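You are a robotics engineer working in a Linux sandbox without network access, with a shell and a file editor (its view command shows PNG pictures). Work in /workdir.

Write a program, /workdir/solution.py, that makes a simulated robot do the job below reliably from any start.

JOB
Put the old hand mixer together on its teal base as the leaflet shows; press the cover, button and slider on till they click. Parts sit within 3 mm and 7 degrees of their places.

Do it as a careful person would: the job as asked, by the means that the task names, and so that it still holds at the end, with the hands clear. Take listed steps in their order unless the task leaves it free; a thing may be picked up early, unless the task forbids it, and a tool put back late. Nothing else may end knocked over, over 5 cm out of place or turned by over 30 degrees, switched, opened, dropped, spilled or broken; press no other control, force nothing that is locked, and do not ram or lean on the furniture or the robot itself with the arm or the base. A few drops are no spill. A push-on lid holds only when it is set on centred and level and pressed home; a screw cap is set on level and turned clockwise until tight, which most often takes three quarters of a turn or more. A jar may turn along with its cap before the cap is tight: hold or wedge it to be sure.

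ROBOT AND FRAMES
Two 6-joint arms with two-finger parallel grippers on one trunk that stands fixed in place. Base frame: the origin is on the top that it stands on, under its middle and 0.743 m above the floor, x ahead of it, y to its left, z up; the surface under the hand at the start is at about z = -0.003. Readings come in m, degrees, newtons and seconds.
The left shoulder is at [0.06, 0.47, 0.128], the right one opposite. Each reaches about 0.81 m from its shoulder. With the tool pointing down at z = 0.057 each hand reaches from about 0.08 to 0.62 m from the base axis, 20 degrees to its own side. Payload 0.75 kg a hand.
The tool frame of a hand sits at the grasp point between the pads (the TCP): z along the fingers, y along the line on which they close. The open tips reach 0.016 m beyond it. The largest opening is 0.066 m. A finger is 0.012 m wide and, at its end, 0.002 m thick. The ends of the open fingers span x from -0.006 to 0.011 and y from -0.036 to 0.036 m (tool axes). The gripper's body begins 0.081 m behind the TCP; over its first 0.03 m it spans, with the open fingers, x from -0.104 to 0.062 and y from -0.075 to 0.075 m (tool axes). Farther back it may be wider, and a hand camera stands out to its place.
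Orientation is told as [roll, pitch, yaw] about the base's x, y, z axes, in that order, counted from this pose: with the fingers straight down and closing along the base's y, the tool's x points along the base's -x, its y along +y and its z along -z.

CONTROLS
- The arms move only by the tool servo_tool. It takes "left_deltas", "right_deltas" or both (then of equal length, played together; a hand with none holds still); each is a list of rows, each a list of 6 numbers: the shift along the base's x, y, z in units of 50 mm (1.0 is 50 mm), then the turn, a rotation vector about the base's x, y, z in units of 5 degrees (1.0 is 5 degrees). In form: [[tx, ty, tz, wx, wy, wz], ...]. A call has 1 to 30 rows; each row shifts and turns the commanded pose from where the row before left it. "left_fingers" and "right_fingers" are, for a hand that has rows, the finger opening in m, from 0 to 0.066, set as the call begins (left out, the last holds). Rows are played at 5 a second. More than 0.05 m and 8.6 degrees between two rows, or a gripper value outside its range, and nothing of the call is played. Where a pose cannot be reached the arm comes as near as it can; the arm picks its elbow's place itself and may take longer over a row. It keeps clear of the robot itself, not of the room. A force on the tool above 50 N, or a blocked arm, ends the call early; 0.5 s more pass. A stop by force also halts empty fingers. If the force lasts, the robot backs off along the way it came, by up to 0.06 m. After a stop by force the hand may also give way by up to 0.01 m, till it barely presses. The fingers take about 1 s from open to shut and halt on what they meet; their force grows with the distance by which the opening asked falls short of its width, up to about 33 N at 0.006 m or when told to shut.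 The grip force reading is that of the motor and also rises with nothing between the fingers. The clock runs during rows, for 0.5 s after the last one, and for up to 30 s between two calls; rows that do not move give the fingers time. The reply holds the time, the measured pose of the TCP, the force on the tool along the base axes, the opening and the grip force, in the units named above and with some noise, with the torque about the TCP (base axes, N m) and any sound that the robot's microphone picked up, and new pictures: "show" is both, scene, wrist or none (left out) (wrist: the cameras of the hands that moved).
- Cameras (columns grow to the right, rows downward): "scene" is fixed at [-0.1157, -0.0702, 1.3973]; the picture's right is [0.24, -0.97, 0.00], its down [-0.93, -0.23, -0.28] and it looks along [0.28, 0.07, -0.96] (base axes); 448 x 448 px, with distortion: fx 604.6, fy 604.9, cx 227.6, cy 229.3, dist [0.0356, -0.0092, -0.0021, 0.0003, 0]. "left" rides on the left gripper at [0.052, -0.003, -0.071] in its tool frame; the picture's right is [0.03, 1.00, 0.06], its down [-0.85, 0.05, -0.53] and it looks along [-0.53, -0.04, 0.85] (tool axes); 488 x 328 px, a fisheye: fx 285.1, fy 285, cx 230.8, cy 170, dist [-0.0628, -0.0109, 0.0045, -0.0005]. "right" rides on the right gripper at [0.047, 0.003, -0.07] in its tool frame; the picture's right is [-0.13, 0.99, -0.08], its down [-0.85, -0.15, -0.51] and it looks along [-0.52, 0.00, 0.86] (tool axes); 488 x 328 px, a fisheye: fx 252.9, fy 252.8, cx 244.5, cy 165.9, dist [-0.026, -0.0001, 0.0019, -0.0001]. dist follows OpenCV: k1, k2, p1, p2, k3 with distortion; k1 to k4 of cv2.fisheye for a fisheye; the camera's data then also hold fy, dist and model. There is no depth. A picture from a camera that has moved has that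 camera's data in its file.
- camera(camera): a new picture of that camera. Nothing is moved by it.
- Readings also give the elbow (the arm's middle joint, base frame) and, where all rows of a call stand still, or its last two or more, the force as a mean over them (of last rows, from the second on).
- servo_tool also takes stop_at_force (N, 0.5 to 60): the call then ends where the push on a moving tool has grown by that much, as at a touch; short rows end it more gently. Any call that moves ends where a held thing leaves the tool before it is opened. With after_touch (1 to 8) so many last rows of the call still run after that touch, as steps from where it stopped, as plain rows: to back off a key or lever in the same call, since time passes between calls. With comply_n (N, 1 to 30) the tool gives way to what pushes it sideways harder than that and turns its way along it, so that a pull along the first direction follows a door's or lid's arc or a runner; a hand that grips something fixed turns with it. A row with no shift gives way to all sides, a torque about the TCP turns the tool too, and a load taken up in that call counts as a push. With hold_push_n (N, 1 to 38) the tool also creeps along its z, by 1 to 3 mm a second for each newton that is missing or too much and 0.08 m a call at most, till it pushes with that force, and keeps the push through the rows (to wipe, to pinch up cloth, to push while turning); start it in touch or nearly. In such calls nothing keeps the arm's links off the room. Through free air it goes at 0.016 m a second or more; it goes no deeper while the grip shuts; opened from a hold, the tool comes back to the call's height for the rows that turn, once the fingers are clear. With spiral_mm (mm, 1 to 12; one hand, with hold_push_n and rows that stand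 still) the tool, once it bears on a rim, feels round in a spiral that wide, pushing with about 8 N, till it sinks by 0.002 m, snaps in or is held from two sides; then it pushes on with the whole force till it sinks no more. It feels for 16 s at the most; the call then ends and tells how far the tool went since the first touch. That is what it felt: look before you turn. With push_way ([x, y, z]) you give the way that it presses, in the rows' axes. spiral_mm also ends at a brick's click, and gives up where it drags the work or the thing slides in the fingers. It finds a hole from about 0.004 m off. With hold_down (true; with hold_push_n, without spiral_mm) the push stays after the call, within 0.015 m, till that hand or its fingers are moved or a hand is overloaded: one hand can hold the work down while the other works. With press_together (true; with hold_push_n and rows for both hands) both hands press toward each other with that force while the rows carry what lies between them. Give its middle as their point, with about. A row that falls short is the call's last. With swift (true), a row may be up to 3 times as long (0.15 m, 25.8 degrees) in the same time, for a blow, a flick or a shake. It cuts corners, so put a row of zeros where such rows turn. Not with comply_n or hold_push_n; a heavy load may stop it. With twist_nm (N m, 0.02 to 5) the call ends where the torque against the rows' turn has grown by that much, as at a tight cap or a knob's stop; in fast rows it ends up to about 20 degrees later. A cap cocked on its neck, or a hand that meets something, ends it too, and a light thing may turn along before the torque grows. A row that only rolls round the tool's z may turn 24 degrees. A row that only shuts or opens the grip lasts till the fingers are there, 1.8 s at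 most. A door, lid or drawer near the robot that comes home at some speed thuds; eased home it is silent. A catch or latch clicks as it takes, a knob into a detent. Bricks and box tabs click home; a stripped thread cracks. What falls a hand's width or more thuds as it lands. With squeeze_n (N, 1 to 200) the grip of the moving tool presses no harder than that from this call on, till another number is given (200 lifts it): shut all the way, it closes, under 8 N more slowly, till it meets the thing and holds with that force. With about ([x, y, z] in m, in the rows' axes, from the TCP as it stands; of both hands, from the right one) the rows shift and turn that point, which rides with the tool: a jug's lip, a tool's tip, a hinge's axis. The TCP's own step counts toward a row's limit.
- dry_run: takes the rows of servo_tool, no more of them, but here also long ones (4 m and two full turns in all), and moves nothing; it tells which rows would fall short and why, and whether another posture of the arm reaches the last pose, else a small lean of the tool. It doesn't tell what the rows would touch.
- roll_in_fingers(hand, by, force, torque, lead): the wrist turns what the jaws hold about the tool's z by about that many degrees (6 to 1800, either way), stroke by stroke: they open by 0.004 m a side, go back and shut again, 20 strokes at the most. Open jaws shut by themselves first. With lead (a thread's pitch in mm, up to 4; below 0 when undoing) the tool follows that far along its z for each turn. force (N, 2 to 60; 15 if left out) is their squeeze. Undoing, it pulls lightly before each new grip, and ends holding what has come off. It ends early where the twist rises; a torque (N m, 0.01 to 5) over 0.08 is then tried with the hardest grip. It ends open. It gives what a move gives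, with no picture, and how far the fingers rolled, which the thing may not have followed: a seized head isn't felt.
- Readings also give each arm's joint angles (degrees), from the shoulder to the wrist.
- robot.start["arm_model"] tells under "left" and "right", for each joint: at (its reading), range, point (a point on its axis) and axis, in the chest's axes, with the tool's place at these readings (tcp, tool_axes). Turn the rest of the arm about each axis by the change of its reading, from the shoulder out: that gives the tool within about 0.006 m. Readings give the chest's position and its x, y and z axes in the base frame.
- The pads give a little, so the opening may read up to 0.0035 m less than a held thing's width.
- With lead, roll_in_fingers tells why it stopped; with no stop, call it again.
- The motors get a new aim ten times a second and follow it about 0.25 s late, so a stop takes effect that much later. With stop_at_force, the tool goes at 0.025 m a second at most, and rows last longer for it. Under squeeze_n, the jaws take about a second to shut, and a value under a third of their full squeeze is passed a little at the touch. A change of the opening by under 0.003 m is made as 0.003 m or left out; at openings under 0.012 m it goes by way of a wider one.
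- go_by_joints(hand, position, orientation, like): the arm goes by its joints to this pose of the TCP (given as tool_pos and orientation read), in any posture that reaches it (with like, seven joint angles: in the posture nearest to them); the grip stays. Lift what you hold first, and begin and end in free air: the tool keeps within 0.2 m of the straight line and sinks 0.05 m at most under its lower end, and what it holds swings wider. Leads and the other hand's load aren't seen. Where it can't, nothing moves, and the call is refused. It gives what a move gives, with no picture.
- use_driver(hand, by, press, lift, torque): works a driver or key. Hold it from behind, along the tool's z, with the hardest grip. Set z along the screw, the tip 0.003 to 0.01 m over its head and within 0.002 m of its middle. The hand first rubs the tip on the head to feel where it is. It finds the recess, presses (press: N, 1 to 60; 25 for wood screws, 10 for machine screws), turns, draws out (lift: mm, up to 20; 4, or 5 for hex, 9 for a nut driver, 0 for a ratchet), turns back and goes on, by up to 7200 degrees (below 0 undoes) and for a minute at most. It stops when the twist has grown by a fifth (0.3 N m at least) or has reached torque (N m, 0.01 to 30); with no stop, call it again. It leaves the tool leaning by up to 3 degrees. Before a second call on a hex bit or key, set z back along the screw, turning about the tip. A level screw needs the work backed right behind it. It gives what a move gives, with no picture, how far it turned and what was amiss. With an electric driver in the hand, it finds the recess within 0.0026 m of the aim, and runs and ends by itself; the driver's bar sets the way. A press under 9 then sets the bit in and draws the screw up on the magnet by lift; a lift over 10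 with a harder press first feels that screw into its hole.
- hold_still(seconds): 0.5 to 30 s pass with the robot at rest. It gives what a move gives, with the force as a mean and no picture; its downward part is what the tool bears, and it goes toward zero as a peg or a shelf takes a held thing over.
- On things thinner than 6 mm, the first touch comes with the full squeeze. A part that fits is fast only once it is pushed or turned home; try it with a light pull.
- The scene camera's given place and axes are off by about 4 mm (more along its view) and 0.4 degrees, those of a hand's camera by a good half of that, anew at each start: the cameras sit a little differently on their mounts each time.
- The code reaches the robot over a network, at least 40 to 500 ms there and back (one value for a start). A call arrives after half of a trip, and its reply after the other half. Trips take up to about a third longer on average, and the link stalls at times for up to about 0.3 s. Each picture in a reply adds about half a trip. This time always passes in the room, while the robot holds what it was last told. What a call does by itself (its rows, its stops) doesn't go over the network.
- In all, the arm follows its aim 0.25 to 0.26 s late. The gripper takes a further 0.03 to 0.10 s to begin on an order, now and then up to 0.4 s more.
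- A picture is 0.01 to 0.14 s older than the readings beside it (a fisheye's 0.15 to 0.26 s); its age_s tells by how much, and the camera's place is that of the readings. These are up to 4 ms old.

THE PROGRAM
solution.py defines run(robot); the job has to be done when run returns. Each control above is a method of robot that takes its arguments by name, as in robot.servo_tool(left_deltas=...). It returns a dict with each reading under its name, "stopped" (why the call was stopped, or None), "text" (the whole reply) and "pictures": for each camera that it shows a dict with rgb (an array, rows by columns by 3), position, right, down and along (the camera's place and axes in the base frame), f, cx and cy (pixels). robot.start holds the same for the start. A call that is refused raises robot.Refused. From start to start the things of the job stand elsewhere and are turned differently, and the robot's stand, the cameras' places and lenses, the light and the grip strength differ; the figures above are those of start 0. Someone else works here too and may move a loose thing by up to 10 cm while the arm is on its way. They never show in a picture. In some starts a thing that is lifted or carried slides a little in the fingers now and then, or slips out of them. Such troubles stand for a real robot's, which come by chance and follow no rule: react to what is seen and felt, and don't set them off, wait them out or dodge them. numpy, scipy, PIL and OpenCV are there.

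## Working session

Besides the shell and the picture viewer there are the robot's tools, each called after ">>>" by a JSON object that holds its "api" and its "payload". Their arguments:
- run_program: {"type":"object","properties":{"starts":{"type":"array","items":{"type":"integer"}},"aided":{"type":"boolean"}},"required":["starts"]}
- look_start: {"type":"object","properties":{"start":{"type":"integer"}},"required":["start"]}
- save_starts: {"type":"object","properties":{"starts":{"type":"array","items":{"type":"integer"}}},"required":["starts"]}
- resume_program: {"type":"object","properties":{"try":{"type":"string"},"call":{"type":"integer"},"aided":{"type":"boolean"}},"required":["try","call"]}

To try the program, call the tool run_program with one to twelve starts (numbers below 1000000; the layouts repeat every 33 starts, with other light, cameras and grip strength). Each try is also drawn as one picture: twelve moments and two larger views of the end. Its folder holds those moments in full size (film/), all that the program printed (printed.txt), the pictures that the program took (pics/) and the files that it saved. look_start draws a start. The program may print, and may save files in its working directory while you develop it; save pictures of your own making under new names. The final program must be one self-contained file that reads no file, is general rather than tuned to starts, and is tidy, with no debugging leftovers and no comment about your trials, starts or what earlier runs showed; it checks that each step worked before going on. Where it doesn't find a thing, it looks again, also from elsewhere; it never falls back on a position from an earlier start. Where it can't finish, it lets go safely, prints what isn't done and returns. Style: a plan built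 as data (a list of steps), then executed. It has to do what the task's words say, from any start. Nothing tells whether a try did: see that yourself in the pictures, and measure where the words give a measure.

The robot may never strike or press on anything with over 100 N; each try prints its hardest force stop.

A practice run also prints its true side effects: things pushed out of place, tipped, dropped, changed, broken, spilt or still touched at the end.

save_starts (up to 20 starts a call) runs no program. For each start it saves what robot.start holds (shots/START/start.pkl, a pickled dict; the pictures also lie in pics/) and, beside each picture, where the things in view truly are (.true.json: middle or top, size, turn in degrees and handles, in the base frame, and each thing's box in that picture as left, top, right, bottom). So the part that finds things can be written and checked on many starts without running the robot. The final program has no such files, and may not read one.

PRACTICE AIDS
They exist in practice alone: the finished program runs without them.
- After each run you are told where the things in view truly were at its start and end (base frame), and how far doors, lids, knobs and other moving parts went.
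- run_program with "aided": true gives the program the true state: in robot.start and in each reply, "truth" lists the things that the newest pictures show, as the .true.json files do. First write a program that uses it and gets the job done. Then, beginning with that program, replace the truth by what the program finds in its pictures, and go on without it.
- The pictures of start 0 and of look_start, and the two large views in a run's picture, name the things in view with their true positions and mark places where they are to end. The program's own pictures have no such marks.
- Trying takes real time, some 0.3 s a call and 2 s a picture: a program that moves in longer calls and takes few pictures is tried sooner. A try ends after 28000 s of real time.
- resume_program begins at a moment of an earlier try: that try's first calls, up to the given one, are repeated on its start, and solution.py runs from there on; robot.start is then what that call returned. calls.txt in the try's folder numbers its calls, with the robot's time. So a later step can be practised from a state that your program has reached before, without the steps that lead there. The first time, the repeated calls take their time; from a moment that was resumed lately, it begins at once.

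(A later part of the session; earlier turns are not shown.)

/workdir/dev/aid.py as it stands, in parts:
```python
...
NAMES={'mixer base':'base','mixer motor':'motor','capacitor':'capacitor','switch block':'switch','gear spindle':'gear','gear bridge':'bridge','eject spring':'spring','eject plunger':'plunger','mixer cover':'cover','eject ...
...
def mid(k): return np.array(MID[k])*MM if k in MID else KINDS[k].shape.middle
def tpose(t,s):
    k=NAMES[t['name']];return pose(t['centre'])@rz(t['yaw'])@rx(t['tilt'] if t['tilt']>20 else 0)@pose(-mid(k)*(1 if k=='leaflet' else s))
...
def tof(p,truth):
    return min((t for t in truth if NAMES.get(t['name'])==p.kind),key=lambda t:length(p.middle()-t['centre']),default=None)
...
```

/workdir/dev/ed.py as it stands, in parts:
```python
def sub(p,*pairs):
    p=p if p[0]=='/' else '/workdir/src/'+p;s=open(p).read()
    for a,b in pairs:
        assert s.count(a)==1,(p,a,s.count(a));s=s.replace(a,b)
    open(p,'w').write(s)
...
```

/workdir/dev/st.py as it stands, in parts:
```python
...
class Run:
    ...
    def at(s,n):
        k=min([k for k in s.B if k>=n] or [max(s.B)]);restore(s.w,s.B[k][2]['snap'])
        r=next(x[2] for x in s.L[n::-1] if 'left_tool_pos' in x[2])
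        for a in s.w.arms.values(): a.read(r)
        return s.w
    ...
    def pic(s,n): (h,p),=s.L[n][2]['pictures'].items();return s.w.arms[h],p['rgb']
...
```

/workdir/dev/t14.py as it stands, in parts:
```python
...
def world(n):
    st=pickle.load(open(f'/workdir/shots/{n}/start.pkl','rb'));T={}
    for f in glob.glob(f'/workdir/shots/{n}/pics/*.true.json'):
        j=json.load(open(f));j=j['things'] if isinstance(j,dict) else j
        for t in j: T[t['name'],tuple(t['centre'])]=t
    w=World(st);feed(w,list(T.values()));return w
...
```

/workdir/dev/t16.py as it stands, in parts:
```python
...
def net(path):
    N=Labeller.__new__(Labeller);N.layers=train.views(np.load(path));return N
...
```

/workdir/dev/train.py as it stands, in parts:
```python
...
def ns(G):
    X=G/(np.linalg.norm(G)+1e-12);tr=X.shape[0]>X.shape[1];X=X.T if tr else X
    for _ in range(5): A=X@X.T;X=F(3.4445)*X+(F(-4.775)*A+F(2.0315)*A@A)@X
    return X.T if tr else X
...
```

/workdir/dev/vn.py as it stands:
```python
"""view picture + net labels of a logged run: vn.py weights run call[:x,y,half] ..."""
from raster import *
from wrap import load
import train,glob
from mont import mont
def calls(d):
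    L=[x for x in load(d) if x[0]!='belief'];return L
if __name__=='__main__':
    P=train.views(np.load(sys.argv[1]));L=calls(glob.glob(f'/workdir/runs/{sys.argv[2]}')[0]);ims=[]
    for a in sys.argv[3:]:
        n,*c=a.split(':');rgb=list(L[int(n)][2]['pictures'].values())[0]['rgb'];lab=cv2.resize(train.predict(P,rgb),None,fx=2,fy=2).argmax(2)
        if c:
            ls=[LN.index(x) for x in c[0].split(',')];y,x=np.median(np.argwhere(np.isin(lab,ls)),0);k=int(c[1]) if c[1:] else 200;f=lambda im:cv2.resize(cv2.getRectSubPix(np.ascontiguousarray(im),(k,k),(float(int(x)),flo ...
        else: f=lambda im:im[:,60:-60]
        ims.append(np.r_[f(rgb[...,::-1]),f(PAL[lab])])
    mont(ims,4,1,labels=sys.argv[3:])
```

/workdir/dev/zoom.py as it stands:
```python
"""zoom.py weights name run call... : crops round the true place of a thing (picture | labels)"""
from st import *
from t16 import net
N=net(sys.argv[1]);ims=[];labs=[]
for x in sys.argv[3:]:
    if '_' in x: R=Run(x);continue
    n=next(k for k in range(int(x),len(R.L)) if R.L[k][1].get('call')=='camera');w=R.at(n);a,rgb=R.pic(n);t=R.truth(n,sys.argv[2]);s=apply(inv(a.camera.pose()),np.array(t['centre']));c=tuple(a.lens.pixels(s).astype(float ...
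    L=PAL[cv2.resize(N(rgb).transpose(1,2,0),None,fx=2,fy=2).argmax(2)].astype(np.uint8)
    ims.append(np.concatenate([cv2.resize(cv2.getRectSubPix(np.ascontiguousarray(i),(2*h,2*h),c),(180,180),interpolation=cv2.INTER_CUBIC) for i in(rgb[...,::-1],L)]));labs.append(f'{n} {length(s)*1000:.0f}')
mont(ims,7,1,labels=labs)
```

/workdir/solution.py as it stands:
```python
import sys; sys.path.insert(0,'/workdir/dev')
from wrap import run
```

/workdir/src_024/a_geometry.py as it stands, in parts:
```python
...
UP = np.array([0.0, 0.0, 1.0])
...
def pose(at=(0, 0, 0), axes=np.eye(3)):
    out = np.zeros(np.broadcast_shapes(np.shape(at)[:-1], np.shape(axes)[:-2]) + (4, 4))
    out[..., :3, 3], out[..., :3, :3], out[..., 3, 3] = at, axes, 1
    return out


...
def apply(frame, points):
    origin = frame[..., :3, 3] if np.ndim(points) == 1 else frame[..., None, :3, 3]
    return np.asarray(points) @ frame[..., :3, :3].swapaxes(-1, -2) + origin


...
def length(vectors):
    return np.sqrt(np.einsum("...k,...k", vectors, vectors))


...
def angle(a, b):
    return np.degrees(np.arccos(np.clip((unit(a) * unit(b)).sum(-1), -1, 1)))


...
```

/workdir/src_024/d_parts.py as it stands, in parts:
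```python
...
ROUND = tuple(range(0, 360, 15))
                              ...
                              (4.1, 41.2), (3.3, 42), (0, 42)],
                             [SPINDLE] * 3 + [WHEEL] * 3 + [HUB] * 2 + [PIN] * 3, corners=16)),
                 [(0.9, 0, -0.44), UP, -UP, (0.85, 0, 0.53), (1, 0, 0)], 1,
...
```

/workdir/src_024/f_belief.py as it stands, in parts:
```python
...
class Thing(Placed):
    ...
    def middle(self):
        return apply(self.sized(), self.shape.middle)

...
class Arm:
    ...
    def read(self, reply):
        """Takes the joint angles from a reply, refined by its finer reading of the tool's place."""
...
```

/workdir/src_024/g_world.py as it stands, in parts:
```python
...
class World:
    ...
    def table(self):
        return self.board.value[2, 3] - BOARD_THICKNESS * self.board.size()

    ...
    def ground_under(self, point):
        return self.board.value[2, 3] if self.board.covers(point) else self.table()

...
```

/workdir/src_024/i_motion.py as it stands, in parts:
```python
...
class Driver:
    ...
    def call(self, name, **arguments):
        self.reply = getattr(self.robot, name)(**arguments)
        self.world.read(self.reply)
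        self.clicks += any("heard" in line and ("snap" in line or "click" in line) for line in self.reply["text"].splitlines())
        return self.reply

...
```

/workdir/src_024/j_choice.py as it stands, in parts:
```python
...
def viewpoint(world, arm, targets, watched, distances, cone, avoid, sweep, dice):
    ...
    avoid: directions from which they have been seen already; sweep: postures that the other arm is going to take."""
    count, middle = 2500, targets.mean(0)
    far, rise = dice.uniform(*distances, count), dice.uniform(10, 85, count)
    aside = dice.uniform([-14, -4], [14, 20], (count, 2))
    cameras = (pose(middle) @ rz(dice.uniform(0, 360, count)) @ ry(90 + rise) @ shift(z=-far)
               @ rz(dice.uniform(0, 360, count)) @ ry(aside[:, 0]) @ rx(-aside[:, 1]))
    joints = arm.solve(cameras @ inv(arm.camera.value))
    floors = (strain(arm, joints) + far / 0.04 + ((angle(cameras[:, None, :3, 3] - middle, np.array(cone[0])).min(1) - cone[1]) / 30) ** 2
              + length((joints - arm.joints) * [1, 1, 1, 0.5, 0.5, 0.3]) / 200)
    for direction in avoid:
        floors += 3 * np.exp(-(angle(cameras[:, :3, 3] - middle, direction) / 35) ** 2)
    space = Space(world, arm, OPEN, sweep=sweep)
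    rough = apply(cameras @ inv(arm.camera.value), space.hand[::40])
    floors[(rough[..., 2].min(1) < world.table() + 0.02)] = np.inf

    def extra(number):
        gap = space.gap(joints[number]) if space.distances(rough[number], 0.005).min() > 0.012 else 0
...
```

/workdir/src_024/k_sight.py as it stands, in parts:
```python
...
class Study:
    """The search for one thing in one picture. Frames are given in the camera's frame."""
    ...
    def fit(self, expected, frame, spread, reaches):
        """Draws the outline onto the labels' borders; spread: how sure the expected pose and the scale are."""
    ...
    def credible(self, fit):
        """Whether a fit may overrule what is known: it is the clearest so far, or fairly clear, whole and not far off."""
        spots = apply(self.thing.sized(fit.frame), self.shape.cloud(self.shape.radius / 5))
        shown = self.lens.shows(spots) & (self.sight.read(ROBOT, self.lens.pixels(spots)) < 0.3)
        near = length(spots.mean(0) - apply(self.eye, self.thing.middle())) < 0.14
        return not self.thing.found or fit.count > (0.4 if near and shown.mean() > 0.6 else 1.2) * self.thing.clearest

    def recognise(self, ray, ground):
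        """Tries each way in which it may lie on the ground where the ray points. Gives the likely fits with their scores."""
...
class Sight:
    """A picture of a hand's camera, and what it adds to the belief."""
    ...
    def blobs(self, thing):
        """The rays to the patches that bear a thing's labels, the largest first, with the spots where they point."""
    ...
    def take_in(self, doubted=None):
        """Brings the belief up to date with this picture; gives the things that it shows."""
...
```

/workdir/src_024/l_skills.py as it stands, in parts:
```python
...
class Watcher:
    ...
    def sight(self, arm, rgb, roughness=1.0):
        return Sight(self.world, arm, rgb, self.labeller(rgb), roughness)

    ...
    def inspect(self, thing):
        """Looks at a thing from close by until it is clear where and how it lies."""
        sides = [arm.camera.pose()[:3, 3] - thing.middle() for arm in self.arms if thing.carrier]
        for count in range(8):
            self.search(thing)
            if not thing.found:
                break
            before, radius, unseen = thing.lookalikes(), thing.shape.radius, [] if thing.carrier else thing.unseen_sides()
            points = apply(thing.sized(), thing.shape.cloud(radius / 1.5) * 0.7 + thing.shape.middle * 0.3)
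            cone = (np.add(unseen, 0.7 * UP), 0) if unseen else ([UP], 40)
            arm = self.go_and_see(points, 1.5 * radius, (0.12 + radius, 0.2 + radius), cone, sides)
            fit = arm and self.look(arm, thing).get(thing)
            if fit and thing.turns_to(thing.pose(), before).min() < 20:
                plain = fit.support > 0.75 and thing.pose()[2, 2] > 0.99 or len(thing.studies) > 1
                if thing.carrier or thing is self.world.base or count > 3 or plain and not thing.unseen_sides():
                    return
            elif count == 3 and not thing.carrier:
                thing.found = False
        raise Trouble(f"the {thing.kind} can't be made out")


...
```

```bash
cd /workdir/dev && cat > seats.py <<'E'
"""seats.py prefix: last true pose of each part against its seat (mm off, degrees off)"""
from st import *
for d in sorted(glob.glob(f'../runs/{sys.argv[1]}*')):
    R=Run(d[8:]);out={};b=None
    for x in R.L:
        T=x[2].get('truth',[]);b=next((t for t in T if t['name']=='mixer base'),None)
        if not b: continue
        s=b['size'][0]/.18;B=tpose(b,s)
        for st in PLAN:
            if st.skill=='fit':
                c=apply(B,(np.array(st.at)*MM+mid(st.kind))*s);t=min((t for t in T if NAMES.get(t['name'])==st.kind),key=lambda t:length(c-t['centre']),default=None)
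                if t and (st.kind!='gear' or length(c-t['centre'])<.02):
                    k=KINDS[st.kind];tl=min(t['tilt'],180-t['tilt']) if k.reversible else t['tilt'];out[st]=f"{st.kind[:3]} {length(c-t['centre'])/MM:.1f}/{max(tl,0 if k.turns is ROUND else abs((t['yaw']-b['yaw']+90)%(360/len(k.turns))-90)):.0f}"
    print(d[-3:],*[out.get(st,'?') for st in PLAN if st.skill=='fit'])
E
python3 seats.py 022; python3 zoom.py ../data/w7.npy gear 022_start256 137 139 142 147 149 151 154
```

```text
233 cap 0.7/0 swi 0.9/0 gea 0.6/0 gea 1.1/0 mot 0.8/0 bri 0.6/1 spr 0.9/0 plu 0.9/0 cov 0.5/0 but 0.9/0 sli 0.8/1
236 cap 0.8/0 swi 1.1/1 gea 0.7/0 gea 1.1/0 mot 0.6/1 bri 0.8/0 spr 0.6/0 plu 1.0/0 cov 0.2/0 but 0.9/0 sli 241.2/90
238 cap 0.7/0 swi 0.8/0 gea 1.8/0 gea 1.0/0 mot 0.6/0 bri 1.6/1 spr 1.6/0 plu 0.6/0 cov 0.0/1 but 0.7/0 sli 0.6/0
240 cap 1.4/0 swi 1.1/0 gea 1.3/0 gea 1.0/0 mot 0.7/0 bri 0.7/0 spr 1.5/0 plu 0.7/0 cov 0.2/0 but 0.4/0 sli 1.1/0
249 cap 0.3/0 swi 1.1/0 gea 0.4/0 gea 0.9/0 mot 0.6/1 bri 1.1/1 spr 1.1/0 plu 1.0/0 cov 0.0/0 but 1.1/0 sli 1.0/1
253 cap 0.8/0 swi 0.4/0 gea 0.5/0 gea 1.0/0 mot 1.2/0 bri 0.6/0 spr 1.8/0 plu 0.7/0 cov 0.7/0 but 0.7/0 sli 0.1/0
255 cap 0.7/0 swi 0.6/0 gea 1.3/0 gea 1.4/0 mot 1.5/0 bri 1.3/0 spr 0.5/0 plu 1.3/0 cov 0.0/0 but 1.3/0 sli 0.2/0
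256 cap 1.2/0 swi 1.0/0 gea 0.9/0 gea 0.9/0 mot 0.1/0 bri 1.0/1 spr 1.1/0 plu 1.2/0 cov 0.2/0 but 1.1/0 sli 1.0/1
260 cap 0.5/0 swi 0.4/0 gea 0.9/0 gea 0.4/0 mot 0.6/0 bri 1.1/0 spr 0.4/0 plu 1.1/0 cov 0.1/0 but 1.1/0 sli 0.4/0
263 cap 0.9/0 swi 0.8/0 gea 0.4/0 gea 0.5/0 mot 0.8/0 bri 1.2/0 spr 2.1/0 plu 2.0/0 cov 0.3/0 but 2.0/0 sli 0.6/1
```

View /workdir/v/a.png

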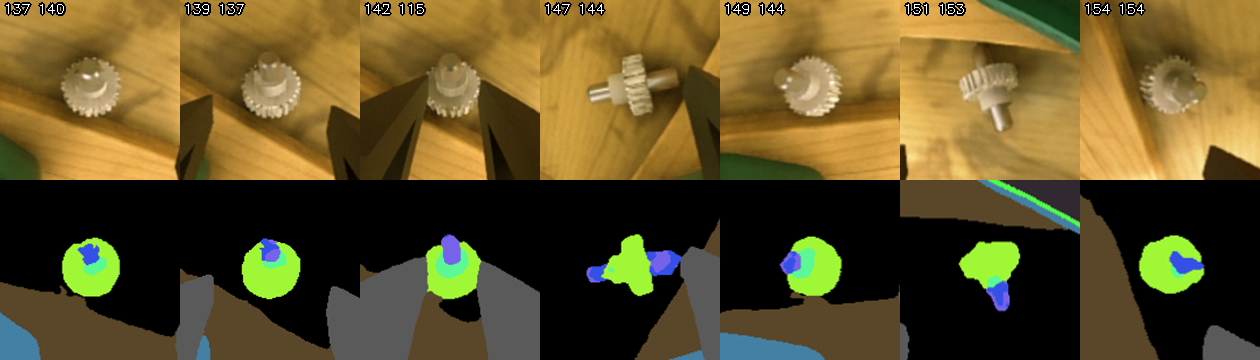

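```bash
cd /workdir/dev; cat > t36.py <<'E'
"""t36.py weights kinds prefix...: recognition of parts at rest in odd poses, from two close looks in a row"""
from st import *
from t16 import net
N=net(sys.argv[1]);tot={};MERGE=os.environ.get('MERGE')
for d in sorted(x for p in sys.argv[3:] for x in glob.glob(f'../runs/{p}*')):
    R=Run(d[8:]);seg={}
    for n in sorted(R.B):
        i=R.B[n][2]['doubted']
        if i is None or PARTS[i] not in sys.argv[2].split(',') or R.B[n][3][i][3]: continue
        m=apply(R.B[n][3][i][2],mid(PARTS[i]));t=min((t for t in R.L[n][2]['truth'] if NAMES.get(t['name'])==PARTS[i]),key=lambda t:length(m-t['centre']),default=None)
        if t and t['tilt']>20 and length(m-t['centre'])<.03: seg.setdefault((i,t['tilt'],*np.round(t['centre'],2)),[]).append(n)
    for (i,tilt,*_),ns in seg.items():
        out=[]
        for pair in list(zip(ns,ns[1:]))[:4]:
            w=R.at(pair[0]);p=w.parts[i];p.found=False;p.clearest=0;p.votes=p.votes*0
            for q in w.parts: q.studies=[]
            for n in pair:
                r=next(x[2] for x in R.L[n::-1] if 'left_tool_pos' in x[2]);[a.read(r) for a in w.arms.values()];a,rgb=R.pic(n);c=N(rgb)
                if MERGE: c[PIN]+=c[SPINDLE];c[SPINDLE]=0
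                f=Sight(w,a,rgb,c).take_in(p).get(p)
            e=angle(p.pose()[:3,2],UP)-tilt if p.found else 99;out.append(round(e));tot.setdefault(p.kind,[]).append((abs(e)<10,f.support if f else 0))
        if out and max(map(abs,out))>=10: print(d[8:11],d[-3:],p.kind,tilt,ns[0],out)
for k,v in tot.items(): print(k,len(v),np.mean(v,0)*100)
E
python3 t36.py ../data/w7.npy gear 022 023 & sleep 5; cp ../src/d_parts.py /tmp/d_parts.bak; sed -i 's/\[SPINDLE\] \* 3 + \[WHEEL\]/[PIN] * 3 + [WHEEL]/' ../src/d_parts.py; MERGE=1 python3 t36.py ../data/w7.npy gear 022 023 > /tmp/m.txt; wait; echo merged; cat /tmp/m.txt; cp /tmp/d_parts.bak ../src/d_parts.py; grep -n "SPINDLE" ../src/*.py | cut -c1-200; grep -n -A4 "^(ROOM\|^ROOM" ../src/b_shapes.py
```

```text
022 256 gear 56 137 [99, 99, 99, 99]
023 321 gear 55 213 [99, 99, 0, 99]
023 324 gear 117 552 [-62, 3, 4, 0]
023 326 gear 116 208 [3, -62, 0, 1]
gear 60 [85.  52.9]
merged
022 256 gear 56 137 [99, 99, 99, 99]
023 316 gear 90 66 [0, 0, -6, 99]
023 321 gear 55 213 [99, 99, 99, 99]
gear 60 [85.  54.1]
../src/b_shapes.py:7: SPINDLE, STACK, COIL, SHAFT, FAN, PLATE, POST, WIRE, CUP, STEM, HOOD, LINING, HANDLE, KNOB, SLIDE,
../src/d_parts.py:109:                             [SPINDLE] * 3 + [WHEEL] * 3 + [HUB] * 2 + [PIN] * 3, corners=16)),
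6:(ROOM, PINE, ROBOT, HOLE, SHELL, TRAY, RIM, BRASS, CAN, CAN_TOP, BLOCK, LEVER, CONTACTS, WHEEL, PIN,
7- SPINDLE, STACK, COIL, SHAFT, FAN, PLATE, POST, WIRE, CUP, STEM, HOOD, LINING, HANDLE, KNOB, SLIDE,
8- CARD, HUB, KNOB_TOP, SLIDE_TOP, BORE, BRIM, STACK_TOP, BLOCK_TOP, PLATE_SIDE, CUP_TOP) = range(LABELS)
9-
10-
```

```bash
cd /workdir/dev && cat > t37.py <<'E'
"""t37.py weights run call...: candidates for the doubted thing"""
from st import *
from t16 import net
N=net(sys.argv[1]);R=Run(sys.argv[2])
for n in map(int,sys.argv[3:]):
    n=min(k for k in R.B if k>=n and R.B[k][2]['doubted'] is not None);w=R.at(n);a,rgb=R.pic(n);p=w.parts[R.B[n][2]['doubted']];p.found=False;X=Sight(w,a,rgb,N(rgb));s=Study(X,p)
    for ray,spot in X.blobs(p): print(n,spot/MM,round(w.ground_under(spot)/MM),[f'{angle((inv(s.eye)@f.frame)[:3,2],UP):.0f}: {f.count}/{f.support:.2f} {sc:.2f}' for f,sc in s.recognise(ray,w.ground_under(spot))])
print(tof(p,R.L[n][2]['truth']),w.table())
E
python3 t37.py ../data/w7.npy 022_start256 137 139 147 149; python3 t37.py ../data/w7.npy 023_start321 213 215
```

```text
137 [173.8  81.4  18.8] -6 ['123: 73/0.76 1.07', '59: 89/0.55 0.90', '55: 92/0.46 0.75', '127: 73/0.63 0.94', '175: 71/0.62 0.89']
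137 [195.6 508.1  18.8] -6 []
139 [176.2  83.4  18.8] -6 ['123: 71/0.70 1.06', '51: 87/0.65 0.99', '177: 70/0.61 0.91', '3: 90/0.46 0.76', '130: 75/0.57 0.92']
147 [185.6  96.3  19. ] -6 ['60: 96/0.60 0.84', '118: 90/0.39 0.65', '115: 73/0.27 0.52', '59: 99/0.19 0.38', '115: 69/0.28 0.45']
149 [172.6  86.3  19.1] -6 ['59: 80/0.63 0.96', '127: 68/0.69 1.01', '116: 71/0.62 0.88', '56: 82/0.50 0.80', '178: 66/0.61 0.84']
{'name': 'gear spindle', 'centre': [0.18, 0.085, 0.011], 'size': [0.027, 0.027, 0.041], 'yaw': -36.0, 'tilt': 56, 'foot_top_z': [-0.016, 0.037]} -0.0057536936839015645
213 [223.  156.6  11.1] 4 ['54: 79/0.68 1.02', '107: 80/0.46 0.74', '52: 90/0.24 0.57', '113: 67/0.40 0.61', '126: 77/0.42 0.70']
215 [231.2 157.3  11.2] 4 ['59: 78/0.77 1.12', '119: 66/0.47 0.79', '59: 81/0.39 0.72']
{'name': 'gear spindle', 'centre': [0.228, 0.158, 0.021], 'size': [0.025, 0.025, 0.04], 'yaw': -120.0, 'tilt': 55, 'foot_top_z': [-0.004, 0.047]} -0.01283651981999797
```

```bash
cd /workdir/dev && python3 - <<'E'
from ed import *
sub('k_sight.py',('''        return not self.thing.found or fit.count > (0.4 if near and shown.mean() > 0.6 else 1.2) * self.thing.clearest
''','''        twin_missing = any(part.kind == self.thing.kind and not part.found for part in self.sight.world.parts)
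        clear = fit.count > (0.4 if near and shown.mean() > 0.6 else 1.2) * self.thing.clearest
        return not self.thing.found or clear and (distance < 0.025 or not twin_missing)
'''),('''        near = length(spots.mean(0) - apply(self.eye, self.thing.middle())) < 0.14
''','''        distance = length(spots.mean(0) - apply(self.eye, self.thing.middle()))
'''),('(0.4 if near and','(0.4 if distance < 0.14 and'))
sub('l_skills.py',('''            cone = (np.add(unseen, 0.7 * UP), 0) if unseen else ([UP], 40)
''','''            rolled = thing.turns is ROUND and abs(before[0, 2, 2]) < 0.8
            cone = (np.add(unseen, 0.7 * UP), 0) if unseen else ([before[0, :3, 2]], 90) if rolled else ([UP], 40)
'''))
sub('j_choice.py',('''              + length((joints - arm.joints) * [1, 1, 1, 0.5, 0.5, 0.3]) / 200)''','''              + (cone[1] == 90) * ((rise - 55) / 30) ** 2 + length((joints - arm.joints) * [1, 1, 1, 0.5, 0.5, 0.3]) / 200)'''))
sub('j_choice.py',('(cone[1] == 90) * ((rise - 55) / 30) ** 2 + ',''))
sub('l_skills.py',('''            rolled = thing.turns is ROUND and abs(before[0, 2, 2]) < 0.8
            cone = (np.add(unseen, 0.7 * UP), 0) if unseen else ([before[0, :3, 2]], 90) if rolled else ([UP], 40)
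''','''            if thing.turns is ROUND and abs(before[0, 2, 2]) < 0.8 and not unseen:
                unseen = [side * np.cross(before[0, :3, 2], UP) for side in (0.6, -0.6)]
            cone = (np.add(unseen, 0.7 * UP), 0) if unseen else ([UP], 40)
'''))
E
python3 t36.py ../data/w7.npy gear 022 023 & sleep 5; sed -i 's/\[SPINDLE\] \* 3 + \[WHEEL\]/[PIN] * 3 + [WHEEL]/' ../src/d_parts.py; MERGE=1 python3 t36.py ../data/w7.npy gear 022 023 > /tmp/m.txt; wait; echo merged; cat /tmp/m.txt; cp /tmp/d_parts.bak ../src/d_parts.py; python3 t36.py ../data/w7.npy slider,button,bridge,plunger,capacitor,switch,cover 023
```

```text
022 256 gear 56 137 [99, 99, 99, 99]
023 324 gear 117 552 [-62, 3, 4, 0]
023 326 gear 116 208 [3, -62, 0, 1]
gear 60 [90.  56.3]
merged
022 256 gear 56 137 [99, 99, 99, 99]
gear 60 [93.3 59.3]
023 302 slider 90 105 [-81, 0, -1, 0]
023 302 capacitor 90 454 [0, 0, 0, 99]
023 304 slider 90 44 [0, 0, 0, -90]
023 304 plunger 101 250 [1, 1, -11]
023 304 switch 90 448 [6, 99, 0, 0]
023 304 slider 90 480 [0, -90, 0, 0]
023 316 button 180 193 [-1, -11, -9, -7]
023 316 capacitor 90 459 [99, 0, 99, 99]
023 316 switch 90 499 [0, 0, 99, 99]
023 316 slider 90 537 [0, 0, -90, 0]
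023 316 button 90 584 [4, -81, 0, 7]
023 321 slider 90 97 [0, -90, 0, 0]
023 321 bridge 90 168 [0, 99, 99, 99]
023 321 plunger 90 253 [99, 0, 0, 0]
023 321 slider 90 465 [0, 0, 0, -90]
023 322 slider 90 150 [0, 0, -90, -90]
023 322 capacitor 90 382 [99, 0, 0, 0]
023 322 switch 90 423 [0, 0, 0, 99]
023 322 slider 90 461 [0, -90, 0, -90]
023 322 button 90 497 [4, -75, 0, 0]
023 324 switch 90 710 [2, 99, 0, 0]
023 326 button 90 126 [0, -81, -3, 0]
023 329 bridge 90 67 [99, 0, 0, 4]
023 329 slider 90 130 [0, 0, -90, -90]
023 329 slider 90 549 [-90, 0, 0, -90]
cover 30 [100.   69.9]
slider 73 [80.8 77.7]
button 84 [95.2 77.9]
plunger 35 [94.3 70.1]
switch 34 [85.3 46.8]
capacitor 32 [84.4 67.3]
bridge 8 [50.  21.7]
```

```bash
cd /workdir && cmp solution.py solution_024.py && echo same && wc solution.py && python3 -c "
import ast,sys
src=open('solution.py').read()
t=ast.parse(src)
print([ast.unparse(n) for n in t.body if isinstance(n,(ast.Import,ast.ImportFrom))])
" && grep -n -i -E "open\(|truth|pickle|np\.load|imwrite|\.save\(|debug|trace\(|TODO|trial|earlier run|start [0-9]" solution.py | cut -c1-160 | head -20; grep -n "print(" solution.py | cut -c1-170
```

```text
same
  2250  14467 325689 solution.py
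['import base64', 'import contextlib', 'import io', 'import itertools', 'import zlib', 'from collections import namedtuple', 'import cv2', 'import numpy as np', 'from scipy.ndimage import map_coordinates', 'from scipy.sparse import csr_matrix', 'from scipy.sparse.csgraph import dijkstra', 'from scipy.spatial import cKDTree', 'from scipy.spatial.transform import Rotation']
1531:        off = 2.5 * np.sqrt((across @ spread[:3, :3] @ across.T).trace())
2186:                print(f"{steps[0].skill} {steps[0].kind}: {trouble}")
2194:    print("Not done: " + ", ".join(f"{step.skill} {step.kind}" for step in left) if left else "The mixer is together.")
```

```bash
cd /workdir && ls src_024 && sed -n 1,40p solution.py | cut -c1-170 && cat src_024/m_plan.py | cut -c1-170
```

```text
__pycache__
a_geometry.py
b_shapes.py
c_view.py
d_parts.py
e_net.py
f_belief.py
g_world.py
h_space.py
i_motion.py
j_choice.py
k_sight.py
l_skills.py
m_plan.py
z_weights.py
"""Puts the hand mixer together on its base, in the leaflet's order.

PLAN lists the steps and Assembler carries them out, checking each and trying it again where it fails. The hand cameras
do all the seeing: a small network labels the pixels, models of the parts are fitted to the labels, and one Kalman filter
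holds where the parts are and how the arms truly stand. While one hand fits a part, the other one watches from the side.
"""
import base64
import contextlib
import io
import itertools
import zlib
from collections import namedtuple

import cv2
import numpy as np
from scipy.ndimage import map_coordinates
from scipy.sparse import csr_matrix
from scipy.sparse.csgraph import dijkstra
from scipy.spatial import cKDTree
from scipy.spatial.transform import Rotation

MM = 1e-3
UP = np.array([0.0, 0.0, 1.0])
HANDS = ("left", "right")
OTHER = {"left": "right", "right": "left"}
SIDE = {"left": 1, "right": -1}


# ---------------------------------------------------------------- poses (4 x 4, metres, degrees)

def pose(at=(0, 0, 0), axes=np.eye(3)):
    out = np.zeros(np.broadcast_shapes(np.shape(at)[:-1], np.shape(axes)[:-2]) + (4, 4))
    out[..., :3, 3], out[..., :3, :3], out[..., 3, 3] = at, axes, 1
    return out


def shift(x=0.0, y=0.0, z=0.0):
    return pose(np.stack(np.broadcast_arrays(x, y, z), -1))


from l_skills import *

# ---------------------------------------------------------------- putting the mixer together

# at: a part's seat in the base, or the point on the part that is pressed (mm); mouths: how far above its seat it passes
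# a narrow place; host: the parts over which it goes; proud: how far above its seat it rests until it is pressed.
Step = namedtuple("Step", "skill kind at mouths host proud", defaults=(None, (), None, 0))
PLAN = [
    Step("survey", "table"),
    Step("place", "base"),
    Step("fit", "capacitor", (-26, -21, 4), (14,)),
    Step("fit", "switch", (-26, 21, 4), (18,)),
    Step("fit", "gear", (-60, -17.5, 4), (14,)),
    Step("fit", "gear", (-60, 17.5, 4), (14,)),
    Step("fit", "motor", (22, 0, 4), (12,)),
    Step("fit", "bridge", (-60, 0, 35), (11,), "gear"),
    Step("fit", "spring", (-60, 0, 43), (24,), "bridge"),
    Step("fit", "plunger", (-60, 0, 57), (10,), "bridge"),
    Step("fit", "cover", (0, 0, 26), (20, 5), "plunger", 1.5),
    Step("press", "cover", (21, 0, 101.5)),
    Step("fit", "button", (-60, 0, 85), (10,), "plunger", 1.5),
    Step("press", "button", (0, 0, 15.1)),
    Step("fit", "slider", (-26, 21, 82), (10,), "switch", 1),
    Step("press", "slider", (0, 0, 14)),
]
TRIES, LIGHT_PUSH, FIRM_PUSH = 8, 4, 46


class Assembler(Handler):
    """Carries out the steps of the plan."""

    def __init__(self, robot):
        super().__init__(robot)
        self.done = {}

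    def place(self, _step):
        """Moves the base to where it stands firm and both hands reach it, unless it stands so already."""
        world, base = self.world, self.world.base
        self.inspect(base)
        places = work_places(world, self.dice)
        if places and awkwardness(world, base.pose()) > places[0][1] + 2:
            leg = self.fetch(base, lambda: work_places(world, self.dice))
            self.put_down(leg.arm, base, leg.end @ inv(leg.grasp.frames[0]), leg.end)
            self.inspect(base)
            if angle(base.pose()[:3, 2], UP) > 2:
                raise Trouble("the base doesn't stand level")

    def seat(self, step, height=0.0):
        """A part's pose so many mm above its seat, over its hosts as these really stand; far down it sets them straight."""
        base, hosts = self.world.base, [(done.at, part) for done, part in self.done.items() if done[:2] == ("fit", step.host)]
        at = np.add(step.at, height * UP) * MM * base.size()
        if hosts and height > step.mouths[0] - 6:
            leans = [apply(part.sized(part.value), 2 * part.shape.middle * UP) - np.multiply(seat, MM * base.size()) for seat, part in hosts]
            at[:2] += np.clip(np.mean(leans, 0)[:2], -4 * MM, 4 * MM)
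        return base.pose() @ pose(at)

    def height(self, thing, step):
        return apply(inv(self.seat(step)), thing.pose()[:3, 3])[2] / MM / thing.size()

    def sits(self, thing, step):
        """Whether a part is in its seat, or, while it is held, so far in that it will drop into it."""
        seat, slack = self.seat(step), 1 + isinstance(thing.carrier, Arm) * min(step.mouths[-1] / 6 - 0.7, 1.5)
        return (length((seat - thing.pose())[:2, 3]) < (4 if step.host else 2.5) * MM
                and abs(self.height(thing, step) - step.proud) < 1.8 * slack
                and thing.turn_between(seat, thing.pose()) < min(np.degrees(3.5 * MM / thing.shape.radius), 7) * slack)

    def watch(self, thing, step, sides, sweep):
        """Takes the free hand to where it sees a held part meet its seat, from another side than before."""
        foot = thing.shape.points[thing.shape.points[:, 2] < MM]
        foot = foot[np.argsort(-length(foot))[:len(foot) // 2 + 1]]
        mouth = foot if thing is self.world.cover else foot * 0.6
        targets = np.r_[apply(thing.sized(), foot + 2 * MM * UP), apply(thing.sized(), foot + 9 * MM * UP),
                        apply(self.seat(step, step.mouths[-1] - 2), mouth)]
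        near = 0.115 + thing.shape.radius * 0.7 * (thing.shape.radius > 0.05)
        return self.go_and_see(targets, 2 * length(foot).max(), (near, near + 0.11), ([UP], 75 if step.host else 55), sides, sweep)

    def lower(self, arm, thing, step, like):
        """Lines a held part up over its seat and lowers it until it sits there."""
        world, driver, base, sides = self.world, self.driver, self.world.base, []
        watcher = world.mate(arm)

        def tool(height):
            return thing.tool_for(self.seat(step, height), inv(thing.value), like)

        def look(*arms):
            before = base.pose()
            for each in arms:
                self.look(each)
            if thing.carrier is not arm or not base.found or (abs(step_between(before, base.pose())) > doubt(8, 8)).any():
                raise Trouble(f"the {thing.kind} or the base has moved")

        def make_sure(views):
            """Looks from so many new sides, and from more while the part's place is vague or the watcher is in the way."""
            for count in range(views + 2):
                sweep = arm.solve(np.array([tool(0), tool(step.mouths[0] + 5), tool(0) @ shift(z=-0.05)]))
                if (count >= views and (world.vagueness(thing) < 0.5 * MM or not views)
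                        and Space(world, watcher, sweep=sweep).gap(watcher.joints) > 3 * MM):
                    return
                if self.watch(thing, step, sides, sweep):
                    look(watcher)
                else:
                    self.park(watcher)

        for _ in range(3):
            driver.travel(arm, arm.solve(tool(step.mouths[0] + 22)))
            if base not in self.check_hold(arm, thing) and base.misses:
                self.inspect(base)
            if length(step_between(arm.pose(), tool(step.mouths[0] + 22))[:3]) < 8 * MM:
                break
        driver.glide(arm, tool(step.mouths[0] + 7))
        for attempt in range(12):
            make_sure(0 if attempt % 3 else 1 if attempt else 2)
            mouths = [mouth for mouth in step.mouths if mouth < self.height(thing, step) + 6] or step.mouths
            aside = pose(self.dice.normal(0, 0.07 * MM * attempt, 3) * (1, 1, 0))
            if self.height(thing, step) < mouths[0] + 1:
                driver.glide(arm, shift(z=(tool(mouths[0] + 3) - arm.pose())[2, 3]) @ arm.pose(), 0.1, free=False)
            driver.settle(arm, aside @ tool(mouths[0] + 3), thing.value[:3, 3], (0.5, 0.5, 1.3))
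            if driver.sink(arm, aside @ tool(mouths[0] - 4.5)) < 2.5 * MM:
                if driver.sink(arm, tool(mouths[1] + 4 if mouths[1:] else step.proud - 1)) > 2.5 * MM:
                    driver.press(arm, LIGHT_PUSH)
            base.unsettle(doubt((0.8, 0.8, 0.05), (0.02, 0.02, 0.6)))
            thing.unsettle(doubt((0.4, 0.1, 0.5), (0.5, 1.2, 0.5)), TIP)
            look(arm, watcher)
            if self.sits(thing, step):
                return make_sure(0)
        raise Trouble(f"the {thing.kind} doesn't go into its seat")

    def fit(self, step):
        """Takes a part to its seat, and sees that it stays there."""
        world = self.world
        thing = min((part for part in world.parts if part.kind == step.kind and not part.fitted),
                    key=lambda part: (not part.found, len(part.tried), length(part.middle() - self.seat(step)[:3, 3])))
        rest = np.add(step.at, step.proud * UP) * MM * thing.size()
        if not world.base.found:
            self.inspect(world.base)
        if thing.found and length((thing.pose() - self.seat(step))[:3, 3]) < 8 * MM:
            self.inspect(thing)
        if not (thing.found and self.sits(thing, step)):
            leg = self.fetch(thing, lambda: [(self.seat(step, step.proud), 0)])
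            self.lower(leg.arm, thing, step, leg.end)
            self.let_go(leg.arm, thing)
            world.base.unsettle(doubt((0.5, 0.5, 0.05), (0.02, 0.02, 0.4)))
            thing.unsettle(doubt((0.5, 0.5, 3), 2))
            world.seat(thing, rest, doubt(1.2, 2.5))
            try:
                if not sum(thing in self.look(arm) for arm in self.arms):
                    self.inspect(thing)
                for _ in range(2):
                    if not self.sits(thing, step):
                        self.inspect(thing)
            finally:
                thing.pass_to(None)
            if not self.sits(thing, step):
                raise Trouble(f"the {thing.kind} has not dropped into its seat")
        world.seat(thing, rest, doubt((0.6, 0.6, 0.3), 1.0))
        thing.fitted = True
        return thing

    def press(self, step):
        """Presses a part with the closed fingertips until it clicks."""
        world, driver = self.world, self.driver
        thing = next(part for part in world.parts if part.kind == step.kind)
        if driver.clicks <= sum(done.skill == "press" for done in self.done):
            arm, tool = pressing(world, thing, apply(thing.sized(), np.multiply(step.at, MM)), self.dice)
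            self.park(world.mate(arm))
            driver.travel(arm, arm.solve(shift(z=0.025) @ tool))
            self.look(arm)
            miss = apply(thing.sized(), np.multiply(step.at, MM)) - apply(tool, TIP[:3, 3])
            if length(miss) > 8 * MM or not world.base.found:
                self.inspect(world.base)
                raise Trouble("the mixer has moved")
            driver.grip(arm, 0)
            driver.settle(arm, pose(miss + 4 * MM * UP) @ tool, within=(0.8, 0.8, 2))
            driver.glide(arm, pose(miss - 1.5 * MM * UP) @ tool, 0.06, free=False)
            clicked = driver.press(arm, FIRM_PUSH)
            driver.glide(arm, shift(z=0.03) @ arm.pose(), free=False)
            world.base.unsettle(doubt((2, 2, 0.05), (0.02, 0.02, 1.5)))
            thing.put(shift(z=-1.3 * MM * clicked) @ thing.pose(), doubt(0.3, 0.3), keep=1.0)
            self.inspect(thing)
            if not clicked:
                raise Trouble(f"the {thing.kind} doesn't click")
        return thing

    def free_hands(self):
        """Puts down what the hands hold and takes them out of the way."""
        for arm in sorted(self.arms, key=lambda arm: bool(self.world.held_by(arm))):
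            with contextlib.suppress(Trouble, self.robot.Refused):
                if not self.world.held_by(arm):
                    self.driver.grip(arm, spread_for(arm.opening, 7 * MM))
                self.driver.withdraw(arm)
                if self.world.held_by(arm):
                    self.set_aside(arm)
                self.park(arm)

    def pending(self, plan):
        """The steps that are still to do, among them those whose part has come off again."""
        self.done = {step: part for step, part in self.done.items() if part is None or part.fitted}
        return [step for step in plan if step not in self.done]

    def carry_out(self, plan):
        failures = dict.fromkeys(plan, 0)
        while (steps := self.pending(plan)) and failures[steps[0]] < TRIES:
            failures[steps[0]] += 1
            try:
                self.done[steps[0]] = getattr(self, steps[0].skill)(steps[0])
            except (Trouble, self.robot.Refused) as trouble:
                print(f"{steps[0].skill} {steps[0].kind}: {trouble}")
                self.free_hands()
        self.free_hands()
        return steps


def run(robot):
    left = Assembler(robot).carry_out(PLAN)
    print("Not done: " + ", ".join(f"{step.skill} {step.kind}" for step in left) if left else "The mixer is together.")
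```

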